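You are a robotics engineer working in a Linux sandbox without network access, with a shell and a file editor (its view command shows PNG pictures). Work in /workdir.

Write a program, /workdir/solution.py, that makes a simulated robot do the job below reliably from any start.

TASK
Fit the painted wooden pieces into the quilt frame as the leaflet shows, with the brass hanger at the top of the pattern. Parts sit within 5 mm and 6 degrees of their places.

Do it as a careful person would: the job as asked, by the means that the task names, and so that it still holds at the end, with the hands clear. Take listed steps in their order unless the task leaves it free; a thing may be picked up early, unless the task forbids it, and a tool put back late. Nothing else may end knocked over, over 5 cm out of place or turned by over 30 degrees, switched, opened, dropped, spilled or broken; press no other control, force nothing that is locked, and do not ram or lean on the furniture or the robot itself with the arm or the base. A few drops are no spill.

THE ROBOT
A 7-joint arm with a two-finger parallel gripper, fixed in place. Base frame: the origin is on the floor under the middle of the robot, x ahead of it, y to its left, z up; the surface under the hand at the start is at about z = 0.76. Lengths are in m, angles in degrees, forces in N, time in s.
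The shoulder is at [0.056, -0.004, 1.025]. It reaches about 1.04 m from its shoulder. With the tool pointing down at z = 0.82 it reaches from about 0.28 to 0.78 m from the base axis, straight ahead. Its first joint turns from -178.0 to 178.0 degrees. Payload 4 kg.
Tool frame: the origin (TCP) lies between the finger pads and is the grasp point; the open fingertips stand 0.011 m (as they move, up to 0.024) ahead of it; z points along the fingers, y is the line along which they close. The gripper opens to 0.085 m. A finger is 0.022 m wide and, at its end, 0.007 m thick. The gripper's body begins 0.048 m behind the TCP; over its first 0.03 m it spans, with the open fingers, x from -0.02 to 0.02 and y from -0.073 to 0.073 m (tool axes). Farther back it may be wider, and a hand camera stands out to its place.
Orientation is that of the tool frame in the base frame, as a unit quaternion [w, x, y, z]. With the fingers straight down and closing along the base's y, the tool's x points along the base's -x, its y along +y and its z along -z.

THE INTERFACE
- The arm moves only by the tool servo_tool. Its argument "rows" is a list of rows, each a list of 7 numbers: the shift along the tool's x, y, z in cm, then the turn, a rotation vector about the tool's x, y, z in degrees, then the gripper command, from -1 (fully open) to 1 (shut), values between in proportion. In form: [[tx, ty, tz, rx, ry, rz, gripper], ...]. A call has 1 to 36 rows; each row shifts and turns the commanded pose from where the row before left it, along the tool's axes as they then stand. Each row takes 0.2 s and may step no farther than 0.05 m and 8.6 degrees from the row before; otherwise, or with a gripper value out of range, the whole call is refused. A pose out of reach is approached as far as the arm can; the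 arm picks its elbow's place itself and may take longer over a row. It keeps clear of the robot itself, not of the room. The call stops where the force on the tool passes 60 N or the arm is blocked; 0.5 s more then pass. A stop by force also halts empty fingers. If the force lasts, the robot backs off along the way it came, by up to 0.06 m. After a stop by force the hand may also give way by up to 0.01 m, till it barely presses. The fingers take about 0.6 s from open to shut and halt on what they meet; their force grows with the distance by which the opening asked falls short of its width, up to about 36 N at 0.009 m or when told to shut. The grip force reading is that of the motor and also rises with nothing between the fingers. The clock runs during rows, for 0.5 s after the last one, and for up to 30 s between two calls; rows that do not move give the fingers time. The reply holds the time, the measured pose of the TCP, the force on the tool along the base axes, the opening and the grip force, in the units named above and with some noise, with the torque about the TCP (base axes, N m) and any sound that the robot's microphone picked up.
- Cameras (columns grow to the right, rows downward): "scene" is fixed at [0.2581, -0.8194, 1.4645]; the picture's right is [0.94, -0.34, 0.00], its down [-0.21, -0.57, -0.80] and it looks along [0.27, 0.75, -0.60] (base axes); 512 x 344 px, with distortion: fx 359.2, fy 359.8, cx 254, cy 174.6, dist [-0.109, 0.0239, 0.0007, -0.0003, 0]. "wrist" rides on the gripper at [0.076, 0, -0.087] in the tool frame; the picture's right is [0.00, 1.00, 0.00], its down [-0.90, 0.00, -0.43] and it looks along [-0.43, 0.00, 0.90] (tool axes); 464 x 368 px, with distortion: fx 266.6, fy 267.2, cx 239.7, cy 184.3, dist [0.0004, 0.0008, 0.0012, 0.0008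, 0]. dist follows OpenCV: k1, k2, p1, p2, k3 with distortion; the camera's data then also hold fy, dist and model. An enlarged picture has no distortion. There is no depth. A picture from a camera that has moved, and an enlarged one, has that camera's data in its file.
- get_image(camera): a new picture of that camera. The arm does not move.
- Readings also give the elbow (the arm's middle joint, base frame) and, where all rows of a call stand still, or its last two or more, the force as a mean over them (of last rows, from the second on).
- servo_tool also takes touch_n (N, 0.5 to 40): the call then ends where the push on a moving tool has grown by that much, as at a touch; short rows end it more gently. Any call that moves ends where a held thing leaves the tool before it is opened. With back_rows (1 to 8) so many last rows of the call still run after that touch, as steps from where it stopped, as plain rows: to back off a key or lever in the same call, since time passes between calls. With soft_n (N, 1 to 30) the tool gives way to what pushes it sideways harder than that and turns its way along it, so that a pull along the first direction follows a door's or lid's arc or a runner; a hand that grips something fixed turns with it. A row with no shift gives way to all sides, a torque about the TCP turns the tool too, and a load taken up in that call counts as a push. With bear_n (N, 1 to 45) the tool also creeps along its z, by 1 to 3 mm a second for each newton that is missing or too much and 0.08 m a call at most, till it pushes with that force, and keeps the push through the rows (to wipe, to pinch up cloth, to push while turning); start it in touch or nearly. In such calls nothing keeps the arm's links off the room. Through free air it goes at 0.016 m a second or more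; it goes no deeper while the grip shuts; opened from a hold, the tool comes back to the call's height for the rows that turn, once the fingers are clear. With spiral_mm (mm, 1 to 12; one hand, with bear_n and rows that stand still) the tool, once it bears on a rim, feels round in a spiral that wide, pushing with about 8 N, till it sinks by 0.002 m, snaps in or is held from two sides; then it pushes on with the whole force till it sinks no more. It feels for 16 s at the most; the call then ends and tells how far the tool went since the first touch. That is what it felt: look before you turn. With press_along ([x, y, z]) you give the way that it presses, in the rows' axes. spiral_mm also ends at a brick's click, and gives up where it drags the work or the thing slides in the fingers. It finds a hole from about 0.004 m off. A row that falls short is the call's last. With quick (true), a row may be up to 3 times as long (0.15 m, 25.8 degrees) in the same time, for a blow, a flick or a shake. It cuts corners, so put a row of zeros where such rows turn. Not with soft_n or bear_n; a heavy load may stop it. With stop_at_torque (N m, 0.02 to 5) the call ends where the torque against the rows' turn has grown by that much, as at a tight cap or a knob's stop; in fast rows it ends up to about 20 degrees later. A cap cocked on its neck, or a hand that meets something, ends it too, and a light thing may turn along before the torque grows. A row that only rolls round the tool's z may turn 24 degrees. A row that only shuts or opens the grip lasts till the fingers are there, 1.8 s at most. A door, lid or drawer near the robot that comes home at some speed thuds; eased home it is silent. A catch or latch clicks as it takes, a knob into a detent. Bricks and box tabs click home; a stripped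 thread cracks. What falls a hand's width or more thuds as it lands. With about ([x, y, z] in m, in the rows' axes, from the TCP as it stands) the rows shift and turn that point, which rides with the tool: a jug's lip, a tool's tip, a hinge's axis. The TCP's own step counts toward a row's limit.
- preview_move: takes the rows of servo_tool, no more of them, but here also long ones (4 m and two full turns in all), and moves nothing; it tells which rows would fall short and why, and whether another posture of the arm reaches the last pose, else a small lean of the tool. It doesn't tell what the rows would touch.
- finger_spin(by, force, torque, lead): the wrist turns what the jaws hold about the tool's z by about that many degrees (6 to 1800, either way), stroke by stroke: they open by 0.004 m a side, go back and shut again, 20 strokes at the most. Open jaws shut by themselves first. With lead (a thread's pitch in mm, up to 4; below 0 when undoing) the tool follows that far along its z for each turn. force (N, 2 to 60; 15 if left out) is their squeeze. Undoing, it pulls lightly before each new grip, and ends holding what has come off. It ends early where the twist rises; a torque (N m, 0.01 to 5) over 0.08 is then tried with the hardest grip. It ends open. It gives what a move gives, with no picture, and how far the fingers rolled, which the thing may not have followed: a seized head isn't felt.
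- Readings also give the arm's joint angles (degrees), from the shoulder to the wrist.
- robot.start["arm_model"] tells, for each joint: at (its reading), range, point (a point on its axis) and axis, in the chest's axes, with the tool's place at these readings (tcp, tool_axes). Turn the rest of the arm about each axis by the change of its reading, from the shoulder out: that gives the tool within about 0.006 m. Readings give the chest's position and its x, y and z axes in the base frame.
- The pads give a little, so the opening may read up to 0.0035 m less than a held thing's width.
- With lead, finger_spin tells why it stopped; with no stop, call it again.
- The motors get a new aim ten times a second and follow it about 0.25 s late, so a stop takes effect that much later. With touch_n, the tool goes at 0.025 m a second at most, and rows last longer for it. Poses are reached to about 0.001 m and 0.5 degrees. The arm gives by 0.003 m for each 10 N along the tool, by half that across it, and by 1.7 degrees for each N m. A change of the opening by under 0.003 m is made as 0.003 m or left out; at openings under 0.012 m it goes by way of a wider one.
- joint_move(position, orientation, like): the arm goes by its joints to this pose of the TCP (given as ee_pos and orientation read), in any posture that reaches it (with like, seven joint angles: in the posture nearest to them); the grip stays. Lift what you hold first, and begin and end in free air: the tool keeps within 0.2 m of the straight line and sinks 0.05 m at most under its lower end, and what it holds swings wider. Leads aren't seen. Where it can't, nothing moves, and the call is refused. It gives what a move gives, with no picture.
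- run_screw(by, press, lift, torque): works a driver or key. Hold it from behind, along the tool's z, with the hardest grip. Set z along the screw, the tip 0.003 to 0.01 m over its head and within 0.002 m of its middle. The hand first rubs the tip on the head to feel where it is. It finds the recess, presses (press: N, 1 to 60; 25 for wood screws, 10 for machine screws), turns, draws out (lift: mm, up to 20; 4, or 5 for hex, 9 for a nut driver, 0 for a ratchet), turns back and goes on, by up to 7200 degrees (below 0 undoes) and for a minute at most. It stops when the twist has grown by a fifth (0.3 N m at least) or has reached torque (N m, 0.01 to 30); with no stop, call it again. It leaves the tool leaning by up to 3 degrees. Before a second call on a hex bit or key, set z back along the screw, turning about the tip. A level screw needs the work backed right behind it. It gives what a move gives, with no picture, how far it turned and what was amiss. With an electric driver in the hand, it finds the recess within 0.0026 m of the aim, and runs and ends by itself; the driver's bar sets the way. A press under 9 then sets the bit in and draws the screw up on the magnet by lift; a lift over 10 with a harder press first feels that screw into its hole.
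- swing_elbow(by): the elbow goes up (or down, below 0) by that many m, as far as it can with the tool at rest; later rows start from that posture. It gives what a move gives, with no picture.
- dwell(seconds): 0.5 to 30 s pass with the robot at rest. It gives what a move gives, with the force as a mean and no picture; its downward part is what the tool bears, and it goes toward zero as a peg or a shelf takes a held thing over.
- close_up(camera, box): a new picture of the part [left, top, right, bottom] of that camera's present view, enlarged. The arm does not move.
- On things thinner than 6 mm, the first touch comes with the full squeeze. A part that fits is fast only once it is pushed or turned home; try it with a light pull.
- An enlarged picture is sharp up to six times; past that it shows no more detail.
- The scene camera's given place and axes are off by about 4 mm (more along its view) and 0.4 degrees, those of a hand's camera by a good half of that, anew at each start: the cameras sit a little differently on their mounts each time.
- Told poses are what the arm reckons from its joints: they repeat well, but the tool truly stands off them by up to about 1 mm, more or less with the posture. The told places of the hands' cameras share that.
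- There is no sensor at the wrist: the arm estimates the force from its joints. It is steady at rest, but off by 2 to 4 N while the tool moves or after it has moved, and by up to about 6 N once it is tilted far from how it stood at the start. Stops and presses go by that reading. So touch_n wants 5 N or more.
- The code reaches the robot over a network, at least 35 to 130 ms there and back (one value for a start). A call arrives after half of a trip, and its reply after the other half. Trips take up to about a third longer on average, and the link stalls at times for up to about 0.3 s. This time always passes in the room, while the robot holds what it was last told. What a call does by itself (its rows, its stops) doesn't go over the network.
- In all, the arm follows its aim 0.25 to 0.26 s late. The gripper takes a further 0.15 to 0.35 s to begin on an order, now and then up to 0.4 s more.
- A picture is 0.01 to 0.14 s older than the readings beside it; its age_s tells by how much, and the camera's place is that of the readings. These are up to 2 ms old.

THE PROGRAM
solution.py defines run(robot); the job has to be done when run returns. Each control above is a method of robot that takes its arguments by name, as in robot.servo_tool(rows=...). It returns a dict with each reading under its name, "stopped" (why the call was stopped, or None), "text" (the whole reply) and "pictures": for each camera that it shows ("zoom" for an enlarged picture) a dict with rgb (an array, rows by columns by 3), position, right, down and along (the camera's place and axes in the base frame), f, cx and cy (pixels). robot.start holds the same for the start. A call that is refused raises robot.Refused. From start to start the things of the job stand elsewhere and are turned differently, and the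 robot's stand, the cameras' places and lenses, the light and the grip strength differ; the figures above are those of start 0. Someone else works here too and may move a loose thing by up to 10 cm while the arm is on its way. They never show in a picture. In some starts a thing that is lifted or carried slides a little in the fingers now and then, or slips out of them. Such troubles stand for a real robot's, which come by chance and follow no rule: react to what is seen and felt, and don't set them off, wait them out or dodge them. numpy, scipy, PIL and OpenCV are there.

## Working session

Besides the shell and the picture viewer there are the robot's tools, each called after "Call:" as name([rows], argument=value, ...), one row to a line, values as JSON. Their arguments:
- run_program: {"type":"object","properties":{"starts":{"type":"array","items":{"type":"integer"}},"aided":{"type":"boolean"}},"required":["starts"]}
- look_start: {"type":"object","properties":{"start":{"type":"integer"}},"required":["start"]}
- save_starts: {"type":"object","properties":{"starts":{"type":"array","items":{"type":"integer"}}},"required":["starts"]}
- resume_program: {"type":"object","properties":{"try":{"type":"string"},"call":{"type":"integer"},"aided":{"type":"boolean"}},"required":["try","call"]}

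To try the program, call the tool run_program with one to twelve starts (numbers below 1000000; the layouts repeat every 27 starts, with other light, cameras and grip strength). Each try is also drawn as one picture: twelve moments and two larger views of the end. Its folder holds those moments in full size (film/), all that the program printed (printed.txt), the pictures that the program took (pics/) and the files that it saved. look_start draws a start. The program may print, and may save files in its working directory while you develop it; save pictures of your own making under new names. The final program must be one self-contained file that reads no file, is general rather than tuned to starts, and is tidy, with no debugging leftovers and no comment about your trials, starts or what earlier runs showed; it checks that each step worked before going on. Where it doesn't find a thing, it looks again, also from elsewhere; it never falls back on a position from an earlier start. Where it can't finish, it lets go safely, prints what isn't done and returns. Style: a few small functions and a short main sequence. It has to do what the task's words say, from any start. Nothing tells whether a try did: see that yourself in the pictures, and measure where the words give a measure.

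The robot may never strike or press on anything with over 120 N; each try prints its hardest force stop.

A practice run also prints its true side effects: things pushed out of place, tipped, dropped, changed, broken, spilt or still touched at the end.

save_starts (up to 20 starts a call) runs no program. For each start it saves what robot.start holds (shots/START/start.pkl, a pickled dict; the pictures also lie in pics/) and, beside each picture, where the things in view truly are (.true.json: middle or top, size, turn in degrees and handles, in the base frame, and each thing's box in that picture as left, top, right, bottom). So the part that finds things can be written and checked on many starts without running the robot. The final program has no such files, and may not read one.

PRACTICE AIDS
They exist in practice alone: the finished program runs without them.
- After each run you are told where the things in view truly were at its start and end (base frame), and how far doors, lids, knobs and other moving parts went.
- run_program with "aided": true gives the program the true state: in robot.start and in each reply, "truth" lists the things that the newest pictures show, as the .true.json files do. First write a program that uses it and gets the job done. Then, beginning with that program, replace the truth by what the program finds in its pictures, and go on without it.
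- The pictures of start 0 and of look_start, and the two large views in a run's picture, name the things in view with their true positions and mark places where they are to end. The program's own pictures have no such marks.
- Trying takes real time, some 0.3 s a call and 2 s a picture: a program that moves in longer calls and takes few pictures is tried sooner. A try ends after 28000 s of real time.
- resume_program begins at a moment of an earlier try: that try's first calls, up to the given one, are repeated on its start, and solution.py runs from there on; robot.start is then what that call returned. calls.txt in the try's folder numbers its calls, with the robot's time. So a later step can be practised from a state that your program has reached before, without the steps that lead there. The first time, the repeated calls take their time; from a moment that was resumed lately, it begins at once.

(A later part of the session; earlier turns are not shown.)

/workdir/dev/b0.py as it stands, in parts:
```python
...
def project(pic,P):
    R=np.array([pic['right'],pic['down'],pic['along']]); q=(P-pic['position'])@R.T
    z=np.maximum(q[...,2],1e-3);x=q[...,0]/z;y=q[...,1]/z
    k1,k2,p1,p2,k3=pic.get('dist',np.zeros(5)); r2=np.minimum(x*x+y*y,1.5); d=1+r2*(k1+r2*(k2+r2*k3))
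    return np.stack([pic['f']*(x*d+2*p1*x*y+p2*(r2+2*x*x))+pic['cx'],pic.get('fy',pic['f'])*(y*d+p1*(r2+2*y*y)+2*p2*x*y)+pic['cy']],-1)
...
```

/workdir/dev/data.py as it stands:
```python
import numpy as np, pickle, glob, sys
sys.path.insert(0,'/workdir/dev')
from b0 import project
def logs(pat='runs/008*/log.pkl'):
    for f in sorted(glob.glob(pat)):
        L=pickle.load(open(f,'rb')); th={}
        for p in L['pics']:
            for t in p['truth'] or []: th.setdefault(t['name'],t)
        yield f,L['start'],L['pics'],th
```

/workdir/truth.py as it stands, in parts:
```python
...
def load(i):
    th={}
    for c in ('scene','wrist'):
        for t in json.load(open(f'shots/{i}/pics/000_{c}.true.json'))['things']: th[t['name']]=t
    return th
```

View /workdir/v/m.png

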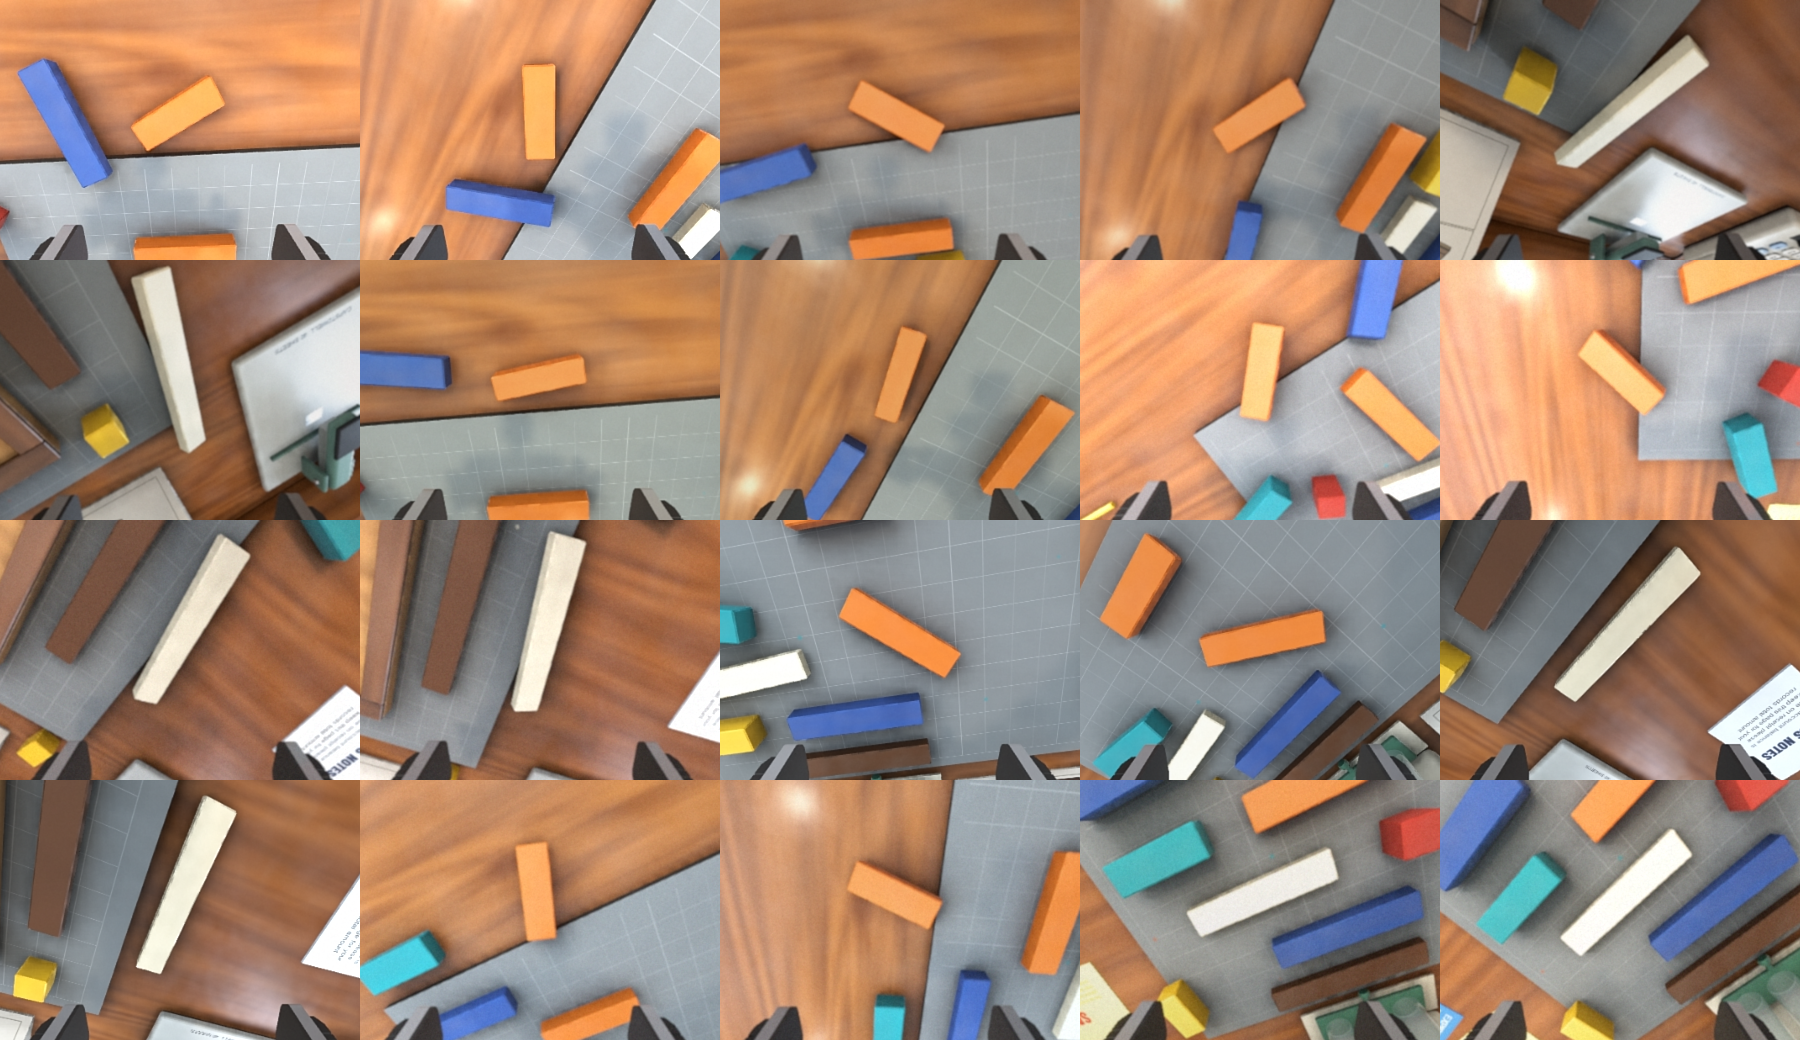

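```bash
cd /workdir; mkdir -p src; cat > src/1_model.py <<'E'
"""Fit the painted wooden pieces into the quilt frame, step by step as the leaflet shows."""
import itertools
from collections import namedtuple

import cv2
import numpy as np
from scipy.spatial.transform import Rotation

# ---------------------------------------------------------------- the job and the hand

CELL = 0.026
DESK_Z, BOARD_Z, FLOOR_Z, RIM_Z = 0.760, 0.772, 0.789, 0.795
BOARD_HALF = np.array([0.15, 0.385, 0.006])
FRAME_HALF, TRAY_HALF = 0.111, 0.093

# The leaflet's steps: colour, length in cells, height, middle in cells (toward the hanger,
# to the left) and the side of the frame that the piece is laid against.
TOP, LEFT, BOTTOM, RIGHT = (1, 0), (0, 1), (-1, 0), (0, -1)
LEAFLET = [
    ("long brown strip", "brown", 7, 0.014, (0, 3), LEFT),
    ("short brown strip", "brown", 6, 0.014, (-3, -0.5), BOTTOM),
    ("long cream strip", "cream", 6, 0.014, (0.5, -3), RIGHT),
    ("short cream strip", "cream", 5, 0.014, (3, 0), TOP),
    ("long blue strip", "blue", 5, 0.021, (0, 2), LEFT),
    ("short blue strip", "blue", 4, 0.021, (-2, -0.5), BOTTOM),
    ("long orange strip", "orange", 4, 0.021, (0.5, -2), RIGHT),
    ("short orange strip", "orange", 3, 0.021, (2, 0), TOP),
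    ("long teal strip", "teal", 3, 0.031, (0, 1), LEFT),
    ("short teal strip", "teal", 2, 0.031, (-1, -0.5), BOTTOM),
    ("long yellow strip", "yellow", 2, 0.031, (0.5, -1), RIGHT),
    ("short yellow strip", "yellow", 1, 0.031, (1, 0), TOP),
    ("red center block", "red", 1, 0.040, (0, 0), LEFT),
]

UP = np.array([0.0, 0.0, 1.0])
DOWN = np.diag([-1.0, 1.0, -1.0])
SIGNS = np.array(list(itertools.product((-1, 1), repeat=3)), float)
Box = namedtuple("Box", "pose half")


def turn(axis, degrees):
    """Rotation about a unit vector, or about the axis named 'x', 'y' or 'z'."""
    axis = np.eye(3)["xyz".index(axis)] if isinstance(axis, str) else np.asarray(axis, float)
    return Rotation.from_rotvec(axis * np.radians(degrees)).as_matrix()


def pose(position=(0, 0, 0), rotation=np.eye(3)):
    result = np.eye(4)
    result[:3, :3], result[:3, 3] = rotation, position
    return result


def inverse(p):
    return pose(-p[:3, :3].T @ p[:3, 3], p[:3, :3].T)


def shifted(p, shift):
    return pose(p[:3, 3] + shift, p[:3, :3])


def apply(p, points):
    return np.asarray(points, float) @ p[:3, :3].T + p[:3, 3]


def heading(vector):
    return np.degrees(np.arctan2(vector[1], vector[0]))


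def wrap(degrees, period=360):
    return (degrees + period / 2) % period - period / 2


def rotation_vector(rotation):
    return Rotation.from_matrix(rotation).as_rotvec()


def corners(box):
    return apply(box.pose, SIGNS * box.half)


def span(base, xs, ys, zs):
    """The box that covers these ranges of the axes of the pose `base`."""
    ranges = np.array([xs, ys, zs], float)
    return Box(base @ pose(ranges.mean(1)), abs(ranges[:, 1] - ranges[:, 0]) / 2)


def gaps(first, second):
    """Clearance between each box of one list and each of another; below 0 where they overlap."""
    pa, ha = (np.array(x)[:, None] for x in zip(*first))
    pb, hb = (np.array(x)[None] for x in zip(*second))
    ra, rb = np.broadcast_arrays(pa[..., :3, :3].swapaxes(-1, -2), pb[..., :3, :3].swapaxes(-1, -2))
    crossed = np.cross(ra[..., :, None, :], rb[..., None, :, :]).reshape(*ra.shape[:2], 9, 3)
    length = np.linalg.norm(crossed, axis=-1, keepdims=True)
    axes = np.concatenate([ra, rb, np.where(length > 1e-3, crossed / (length + 1e-12), UP)], 2)
    apart = abs(axes @ (pb[..., :3, 3:] - pa[..., :3, 3:]))
    for r, h in ((ra, ha), (rb, hb)):
        apart = apart - abs(axes @ r.swapaxes(-1, -2)) @ h[..., None]
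    return apart.max((-1, -2))


def tip_ahead(opening):
    """How far the fingertips stand ahead of the TCP: they swing on 57 mm links."""
    return 0.0242 - 0.057 + np.sqrt(0.057 ** 2 - (opening / 2 - 0.0055) ** 2)


def hand_boxes(tool, opening):
    """The hand's bulk: the two fingertips first, then links, body, camera and wrist."""
    tip, y = tip_ahead(opening), opening / 2
    finger = [((-0.011, 0.011), (y, y + 0.0075), (tip - 0.021, tip)),
              ((-0.011, 0.011), (y, y + 0.014), (tip - 0.036, tip - 0.021)),
              ((-0.014, 0.014), (y, y + 0.032), (-0.075, tip - 0.036)),
              ((-0.020, 0.020), (y, y / 2 + 0.052), (-0.075, tip - 0.056))]
    body = [((-0.020, 0.020), (-0.073, 0.073), (-0.100, -0.052)),
            ((-0.040, 0.040), (-0.040, 0.040), (-0.130, -0.075)),
            ((-0.066, 0.000), (-0.020, 0.020), (-0.135, -0.080)),
            ((0.060, 0.105), (-0.020, 0.020), (-0.135, -0.078)),
            ((0.000, 0.090), (-0.050, 0.050), (-0.200, -0.130)),
            ((-0.048, 0.048), (-0.048, 0.048), (-0.360, -0.130))]
    boxes = [span(tool, xs, side * np.array(ys), zs) for xs, ys, zs in finger for side in (1, -1)]
    return boxes + [span(tool, *ranges) for ranges in body]


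class Piece:
    """A wooden piece: x runs along it, z is its height as it lies in the frame."""

    def __init__(self, name, colour, cells, height, middle, side):
        self.name, self.colour = name, colour
        self.half = np.array([cells * CELL, CELL, height]) / 2
        self.outward = np.array([*side, 0.0])
        self.place = pose([middle[0] * CELL, middle[1] * CELL, height / 2], turn("z", heading(side) - 90))
        self.pose = None
        self.seated = False

    @property
    def box(self):
        return Box(self.pose, self.half)


def frame_boxes(frame):
    """Base and rails; the frame's pose is the middle of its floor, with x toward the hanger."""
    out, rail, up = (-FRAME_HALF, FRAME_HALF), (TRAY_HALF, FRAME_HALF), (0, RIM_Z - FLOOR_Z)
    rails = [span(frame @ pose(rotation=turn("z", a)), rail, out, up) for a in (0, 90, 180, 270)]
    return [span(frame, out, out, (BOARD_Z - FLOOR_Z, 0))] + rails
E
python - <<'E'
import sys;sys.path.insert(0,'dev')
from data import *
exec(open('src/1_model.py').read())
L=pickle.load(open('runs/007_start0/log.pkl','rb'))['pics']
ims=[]
for i in (15,16,17,18,4,10,12,14):
    p=L[i];im=cv2.resize(p['rgb'][...,::-1],(464,368)).copy() if i<15 else p['rgb'][...,::-1].copy()
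    if i>=15: im=cv2.resize(im,None,fx=2,fy=2,interpolation=cv2.INTER_CUBIC)
    k=2 if i>=15 else 1
    for b in hand_boxes(pose(*p['tool']),p['width'])[:None if i>=15 else 9]:
        h=cv2.convexHull((project(p,corners(b))*k).astype(np.float32)).astype(int)
        cv2.polylines(im,[h],True,(0,255,0),1)
    if i>=15: H,W=im.shape[:2]; im=im[H-368:,W//2-200:W//2+264]
    ims.append(im)
cv2.imwrite('v/m.png',np.vstack([np.hstack(ims[:4]),np.hstack(ims[4:])]))
import os
print([pickle.load(open(f'shots/{i}/start.pkl','rb'))['joint angles'] for i in (2,3,5,7,9,12,23,26,27,28,54,1000)])
E
```

```text
[[1.9, 17.4, 32.9, 80.0, -9.3, 85.3, -149.4], [-15.6, 26.7, 30.7, 72.7, -13.3, 84.0, -135.1], [-1.3, 13.6, 34.9, 83.6, -7.8, 85.0, -143.9], [67.8, 5.0, -0.2, 87.8, 0.1, 87.3, 112.1], [123.3, -43.7, 81.1, 91.8, 43.3, 94.8, 138.9], [63.0, 4.4, -0.1, 91.1, 0.0, 84.4, 116.9], [-51.9, 3.2, 2.0, 91.4, -0.1, 85.4, -126.1], [10.7, 19.2, 48.2, 90.4, -14.6, 76.9, -140.7], [-16.6, 13.5, 25.7, 80.7, -5.8, 87.2, -138.0], [8.9, 22.3, 46.3, 83.4, -16.1, 81.2, -142.4], [0.8, 16.0, -33.2, 86.4, 8.8, 80.2, 145.8], [1.4, 24.3, 42.5, 79.3, -16.3, 82.6, -139.4]]
```

View /workdir/v/m.png

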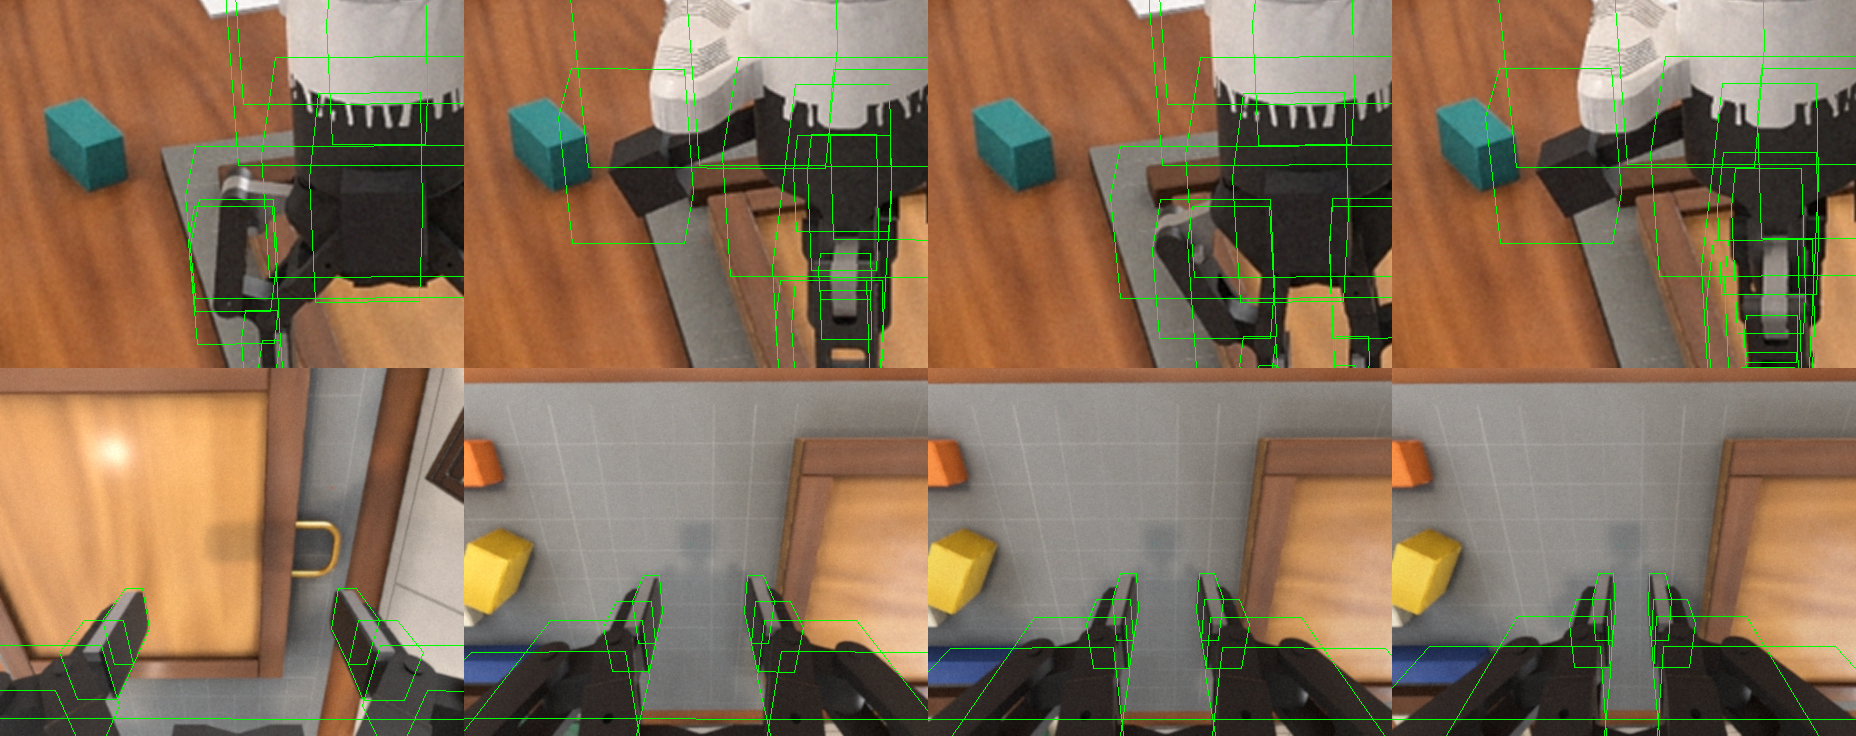

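```bash
cd /workdir
cat > src/2_vision.py <<'E'


# ---------------------------------------------------------------- pictures

# Hue in degrees and saturation of each paint, as the ranges in which it is fully believed.
PAINT = {"brown": ((12, 27), (0.30, 0.58)), "cream": ((-60, 300), (0.0, 0.26)),
         "blue": ((215, 232), (0.40, 0.95)), "orange": ((17, 36), (0.52, 1.0)),
         "teal": ((168, 194), (0.42, 1.0)), "yellow": ((40, 61), (0.45, 1.0)),
         "red": ((-8, 10), (0.50, 1.0))}
Edges = namedtuple("Edges", "points along face1 face2 weight line")


def window(values, low, high, soft):
    return np.clip(1 + np.minimum(values - low, high - values) / soft, 0, 1)


def sample(image, pixels):
    flat = np.ascontiguousarray(pixels, np.float32).reshape(-1, 2)
    rows = np.resize(flat, (len(flat) // 1024 + 1, 1024, 2))
    values = cv2.remap(image, rows, None, cv2.INTER_LINEAR)
    return values.reshape(-1, *image.shape[2:])[:len(flat)].reshape(pixels.shape[:-1] + image.shape[2:])


class View:
    """A picture with its camera, its edge strengths and the part that the hand leaves free."""

    def __init__(self, picture, hand=(), mount=np.eye(4), balance=np.ones(3)):
        self.rgb, self.balance = picture["rgb"], balance
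        axes = np.array([picture["right"], picture["down"], picture["along"]]).T
        self.told = pose(picture["position"], Rotation.from_matrix(axes).as_matrix())
        self.camera = self.told @ mount
        self.focal = np.array([picture["f"], picture.get("fy", picture["f"])])
        self.middle = np.array([picture["cx"], picture["cy"]])
        self.dist = picture.get("dist", np.zeros(5))
        lab = cv2.cvtColor(cv2.GaussianBlur(self.rgb.astype(np.float32) / 255, (0, 0), 0.6), cv2.COLOR_RGB2Lab)
        gx, gy = (cv2.Scharr(lab, -1, *d, scale=1 / 32) for d in ((1, 0), (0, 1)))
        self.tensor = np.dstack([(gx * gx).sum(2), (gx * gy).sum(2), (gy * gy).sum(2)])
        self.free = np.zeros(self.rgb.shape[:2], np.float32)
        self.free[3:-3, 3:-3] = 1
        for box in hand[:8]:
            outline = cv2.convexHull(self.project(corners(box)).round().astype(np.int32))
            cv2.fillConvexPoly(self.free, outline, 0)
        if hand:
            self.free[-16:] = 0
        self.free = cv2.erode(self.free, np.ones((7, 7)))
        self.paints = {}

    def project(self, points):
        local = (points - self.camera[:3, 3]) @ self.camera[:3, :3]
        x, y = np.moveaxis(local[..., :2] / np.maximum(local[..., 2:], 0.005), -1, 0)
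        k1, k2, p1, p2, k3 = self.dist
        r2 = np.minimum(x * x + y * y, 1.5)
        gain = 1 + r2 * (k1 + r2 * (k2 + r2 * k3)) + 2 * (p1 * np.clip(y, -2, 2) + p2 * np.clip(x, -2, 2))
        return np.stack([x * gain + p2 * r2, y * gain + p1 * r2], -1) * self.focal + self.middle

    def sees(self, points):
        return sample(self.free, self.project(points))

    def paint(self, colour):
        """Two maps: whether a pixel may be of this paint, and how strongly it stands out as such."""
        if colour not in self.paints:
            rgb = cv2.GaussianBlur(self.rgb.astype(np.float32) / 255, (0, 0), 0.8)
            hue, sat, value = cv2.split(cv2.cvtColor((rgb / self.balance).astype(np.float32), cv2.COLOR_RGB2HSV))
            hues, sats = PAINT[colour]
            may = window((hue + 60) % 360 - 60, *hues, 7) * window(sat, *sats, 0.14)
            may *= window(value, 0.12, 0.62 if colour == "brown" else 2, 0.15)
            strength = {"brown": np.clip(2.2 * (0.85 - value), 0, 1), "cream": np.clip(2 * value - 0.9, 0, 1),
                        "orange": 2 * sat * value - 0.3}.get(colour, 1)
            self.paints[colour] = np.dstack([may, may * strength]).astype(np.float32)
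        return self.paints[colour]


def hidden(points, eye, boxes):
    """Which points lie behind one of the boxes, seen from the eye."""
    result = np.zeros(points.shape[:-1], bool)
    for box in boxes:
        start = (eye - box.pose[:3, 3]) @ box.pose[:3, :3]
        rays = (points - eye) @ box.pose[:3, :3] + 1e-12
        a, b = (-box.half - start) / rays, (box.half - start) / rays
        enter, leave = np.minimum(a, b).max(-1), np.maximum(a, b).min(-1)
        result |= (enter < leave - 0.002) & (enter < 0.99) & (leave > 0)
    return result


def box_edges(half, spacing=0.014):
    rows = []
    for line, (a, sb, sc) in enumerate(itertools.product(range(3), (-1, 1), (-1, 1))):
        along, face1, face2 = np.roll(np.eye(3), -a, 0) * [[1], [sb], [sc]]
        count = max(4, int(2 * half[a] / spacing))
        for t in np.linspace(-1, 1, count) * (1 - 1.2 / count):
            rows.append(((t * along + face1 + face2) * half, along, face1, face2, (4 / count) ** 0.4, line))
    return Edges(*map(np.array, zip(*rows)))


def frame_edges():
    """The rails' outer and inner rims, and the foot of their inner walls."""
    rows = []
    for side in range(4):
        out, along, _ = turn("z", 90 * side).T
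        rim = UP * (RIM_Z - FLOOR_Z)
        for t in np.linspace(-0.95, 0.95, 30):
            rows += [((out + t * along) * FRAME_HALF + rim, along, UP, out, 1, 3 * side),
                     ((out + t * along) * TRAY_HALF + rim, along, UP, -out, 1, 3 * side + 1),
                     ((out + t * along) * TRAY_HALF, along, -UP, -out, 1, 3 * side + 2)]
    return Edges(*map(np.array, zip(*rows)))


def match_edges(view, edges, poses, reach, colour=None, blockers=(), crease=0.4):
    """Search the picture for each visible edge point of a model, at each of several poses.

    Gives per point: the pose and point it belongs to, its place, its pixel shift per metre
    across the edge, the offset found in pixels, how clear the edge is, and its weight."""
    eye, axes = view.camera[:3, 3], view.camera[:3, :3]
    rotations = poses[:, :3, :3].swapaxes(1, 2)
    points = edges.points @ rotations + poses[:, None, :3, 3]
    to_eye = np.einsum("hij,hj->hi", rotations, eye - poses[:, :3, 3])[:, None] - edges.points
    front1, front2 = (to_eye * edges.face1).sum(-1) > 0, (to_eye * edges.face2).sum(-1) > 0
    weight = np.where(front1 & front2, crease, 1.0 * (front1 | front2)) * edges.weight
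    h, n = np.nonzero(weight)
    keep = (view.sees(points[h, n]) > 0.99) & ~hidden(points[h, n], eye, blockers)
    h, n = h[keep], n[keep]
    points, outline = points[h, n], front1[h, n] != front2[h, n]

    pixels = view.project(points)
    local = (points - eye) @ axes
    tangent = view.project(points + 0.001 * np.einsum("ni,nij->nj", edges.along[n], rotations[h])) - pixels
    length = np.linalg.norm(tangent, axis=1, keepdims=True) + 1e-9
    tangent /= length
    normal = tangent[:, ::-1] * [1, -1]
    slope = np.c_[normal, -(normal * local[:, :2]).sum(1) / local[:, 2]] @ axes.T * view.focal[0] / local[:, 2:]
    away = np.einsum("ni,nij->nj", (edges.face1 + edges.face2)[n], rotations[h])
    flip = np.where((slope * away).sum(1, keepdims=True) < 0, -1, 1)
    normal, slope = normal * flip, slope * flip

    steps = np.arange(-reach - 1, reach + 2)
    spots = pixels[:, None] + steps[:, None] * normal[:, None]
    tensor = sum(sample(view.tensor, spots + t * tangent[:, None]) for t in (-1.5, 1.5)) / 2
    across = (tensor * np.c_[normal[:, 0] ** 2, 2 * normal.prod(1), normal[:, 1] ** 2][:, None]).sum(-1)
    strength = np.sqrt(abs(across)) - 0.6 * np.sqrt(abs(tensor[..., 0] + tensor[..., 2] - across))
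    before, at, after = strength[:, :-2], strength[:, 1:-1], strength[:, 2:]
    clear = np.maximum(at, 0) ** 2 / (at ** 2 + 2.0 ** 2) * ((at >= before) & (at >= after))
    if colour:
        inside, outside = (sample(view.paint(colour), spots[:, 1:-1] + t * normal[:, None]) for t in (-2, 2.5))
        leaves = np.clip(0.6 + 2 * (inside[..., 1] - outside[..., 1]), 0.5, 1)
        clear *= (0.2 + 0.8 * inside[..., 0]) * np.where(outline[:, None], leaves, outside[..., 0])
    best = np.argmax(clear * np.exp(-0.5 * (steps[1:-1] / reach) ** 2), 1)
    before, at, after, clear = (x[np.arange(len(best)), best] for x in (before, at, after, clear))
    offset = steps[best + 1] + np.clip(0.5 * (after - before) / (2 * at - before - after + 1e-6), -0.5, 0.5)
    upright = np.minimum(1, length[:, 0] * local[:, 2] / (0.0005 * view.focal[0]))
    return h, n, points, slope, offset, clear, weight[h, n] * upright


def fit(views, edges, poses, freedom, reaches, axes=np.eye(3), **matching):
    """Slide each pose onto the edges in the views. `freedom` is how far it may shift (m) and
    turn (rad) in the given axes. Gives the poses, their scores (0 to 1) and the weight seen."""
    start, poses = np.array(poses), np.array(poses)
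    count, basis = len(poses), np.kron(np.eye(2), axes)
    prior = basis @ (np.eye(6) / np.broadcast_to(freedom, (count, 6))[:, None] ** 2) @ basis.T
    for step, reach in enumerate(reaches):
        found = [match_edges(view, edges, poses, reach, **matching) for view in views]
        h, n, points, slope, offset, clear, weight = map(np.concatenate, zip(*found))
        if step == len(reaches) - 1:
            break
        rows = np.c_[slope, np.cross(points - poses[h, :3, 3], slope)]
        moved = np.c_[poses[:, :3, 3] - start[:, :3, 3],
                      rotation_vector(poses[:, :3, :3] @ start[:, :3, :3].swapaxes(1, 2))]
        change = np.zeros((count, 6))
        for scale in (reach, 0.3 * reach):
            w = weight * clear / (1 + ((offset - (rows * change[h]).sum(1)) / scale) ** 2) / scale
            terms = (rows * w[:, None])[:, :, None] * np.c_[rows, offset][:, None]
            sums = np.stack([np.bincount(h, t, count) for t in terms.reshape(-1, 42).T], 1).reshape(count, 6, 7)
            change = np.linalg.solve(sums[..., :6] + prior, sums[..., 6:] - prior @ moved[..., None])[..., 0]
        poses[:, :3, 3] += change[:, :3]
        poses[:, :3, :3] = Rotation.from_rotvec(change[:, 3:]).as_matrix() @ poses[:, :3, :3]
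    seen = np.bincount(h, weight, count)
    scores = np.bincount(h, weight * clear * np.exp(-0.5 * (offset / 0.8) ** 2), count) / (seen + 4)
    return poses, scores, seen
E
cat > dev/lib.py <<'E'
import sys,glob,time
sys.path.insert(0,'/workdir/dev')
from data import logs,pickle
for _f in sorted(glob.glob('/workdir/src/[1-8]*.py')): exec(compile(open(_f).read(),_f,'exec'))
def mkview(p,**k): return View(p,hand_boxes(pose(*p['tool']),p['width']),**k)
def draw(v,boxes,k=2,cols=None):
    im=cv2.resize(v.rgb[...,::-1],None,fx=k,fy=k,interpolation=cv2.INTER_CUBIC)
    for n,b in enumerate(boxes):
        e=box_edges(b.half,.004); to=apply(inverse(b.pose),v.camera[:3,3])-e.points
        vis=((to*e.face1).sum(1)>0)|((to*e.face2).sum(1)>0)
        for u in (v.project(apply(b.pose,e.points[vis]))+.5)*k-.5:
            if abs(u).max()<5000: cv2.circle(im,tuple(np.round(u).astype(int).tolist()),1,(0,255,0) if cols is None else cols[n],-1)
    return im
def grid(ims,n,path='/workdir/v/m.png'):
    ims=list(ims)+[ims[0]*0]*(-len(ims)%n)
    cv2.imwrite(path,np.vstack([np.hstack(ims[i:i+n]) for i in range(0,len(ims),n)]))
np.set_printoptions(precision=2,suppress=True,linewidth=170)
E
cat > dev/t_frame.py <<'E'
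from lib import *
E0=frame_edges()
for f,s,L,th in list(logs('runs/007*/log.pkl'))+list(logs()):
    V=[mkview(p) for p in L if p['tag']=='frame']
    t=th['quilt frame'];R=turn('z',t['yaw']+90);F0=pose(np.array([*t['centre'][:2],FLOOR_Z])-R[:,0]*.017,R);F=F0.copy()
    M=np.eye(4);x=np.zeros(12)
    # params: frame x,y,yaw ; mount 6 ; offsets of the 3 edge kinds
    for reach in (8,6,4,3,2,2,2):
        A=[];b=[];W=[]
        kind=E0.line%3; outv=np.where((kind==0)[:,None],E0.face2,-E0.face2)
        E=E0._replace(points=E0.points+outv*x[9+kind][:,None])
        for v in V:
            v.camera=v.told@M
            h,n,P,g,o,c,w=match_edges(v,E,F[None],reach,crease=0,blockers=frame_boxes(F)[1:] and ())
            Rc=v.camera[:3,:3]
            A.append(np.c_[g[:,:2],np.cross(P-F[:3,3],g)[:,2],-g@Rc,-np.cross(P-v.camera[:3,3],g)@Rc,np.eye(3)[kind[n]]*(g*(outv[n]@F[:3,:3].T)).sum(1)[:,None]]);b.append(o);W.append(w*c)
        A,b,W=map(np.concatenate,(A,b,W));W=W/(1+(b/(.3*reach))**2)
        pr=np.diag(1/np.array([1,1,1]+[.002]*3+[.003]*3+[.002]*3)**2)*4
        d=np.linalg.solve(A.T@(A*W[:,None])+pr,A.T@(W*b)-pr@x);x+=d
        F=pose(F[:3,3]+[d[0],d[1],0],turn('z',np.degrees(d[2]))@F[:3,:3]);M=pose(x[3:6],Rotation.from_rotvec(x[6:9]).as_matrix())
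    print(f[5:16],'dF',x[:2]*1e3,np.degrees(x[2]).round(2),'mount',x[3:6]*1e3,np.degrees(x[6:9]),'edges',x[9:]*1e3,'rms',np.sqrt((W*b*b).sum()/W.sum()).round(2),len(b),W.sum().round())
    if '007' in f: grid([draw(V[i],frame_boxes(F)[1:],4)[:700,500:1400] for i in (4,6)],2)
E
python dev/t_frame.py
```

```text
007_start0/ dF [ 0.58 -0.6 ] 0.09 mount [ 1.08  0.3  -1.19] [-0.1   0.01  0.03] edges [-0.55  0.   -1.48] rms 0.43 1489 830.0
008_start1/ dF [-0.56 -1.02] 0.07 mount [ 0.61  0.14 -0.49] [-0.04  0.01 -0.  ] edges [-0.68  0.   -0.37] rms 0.52 534 284.0
008_start10 dF [-0.05  0.17] -0.18 mount [ 1.59 -1.03  0.  ] [0.   0.09 0.03] edges [ 1.03  0.   -0.51] rms 0.24 506 386.0
008_start11 dF [0.86 0.43] -0.0 mount [ 1.33 -0.84 -1.04] [0.02 0.02 0.  ] edges [-0.53  0.   -1.7 ] rms 0.24 501 397.0
008_start15 dF [-1.86 -0.17] -0.36 mount [-0.53  0.46 -0.8 ] [-0.02 -0.09 -0.04] edges [-0.96  0.   -1.37] rms 0.43 496 299.0
008_start20 dF [-0.83 -0.53] 0.42 mount [0.02 0.39 0.18] [-0.   -0.05 -0.03] edges [ 0.4   0.   -0.15] rms 0.43 543 327.0
008_start23 dF [-1.34 -1.6 ] 0.51 mount [ 1.78  0.43 -0.51] [-0.04  0.09  0.03] edges [ 0.04  0.   -1.28] rms 0.31 525 363.0
008_start26 dF [0.31 1.1 ] -0.68 mount [0.42 1.9  0.27] [0.03 0.01 0.01] edges [ 0.37  0.   -0.88] rms 0.35 580 388.0
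008_start3/ dF [0.01 0.31] 0.43 mount [-0.96  1.55  0.56] [-0.04 -0.16 -0.06] edges [ 0.48  0.   -0.36] rms 0.4 576 364.0
008_start8/ dF [-0.71 -0.78] 0.08 mount [-0.1   0.03 -0.81] [0.04 0.01 0.01] edges [-0.43  0.   -1.6 ] rms 0.24 499 388.0
```

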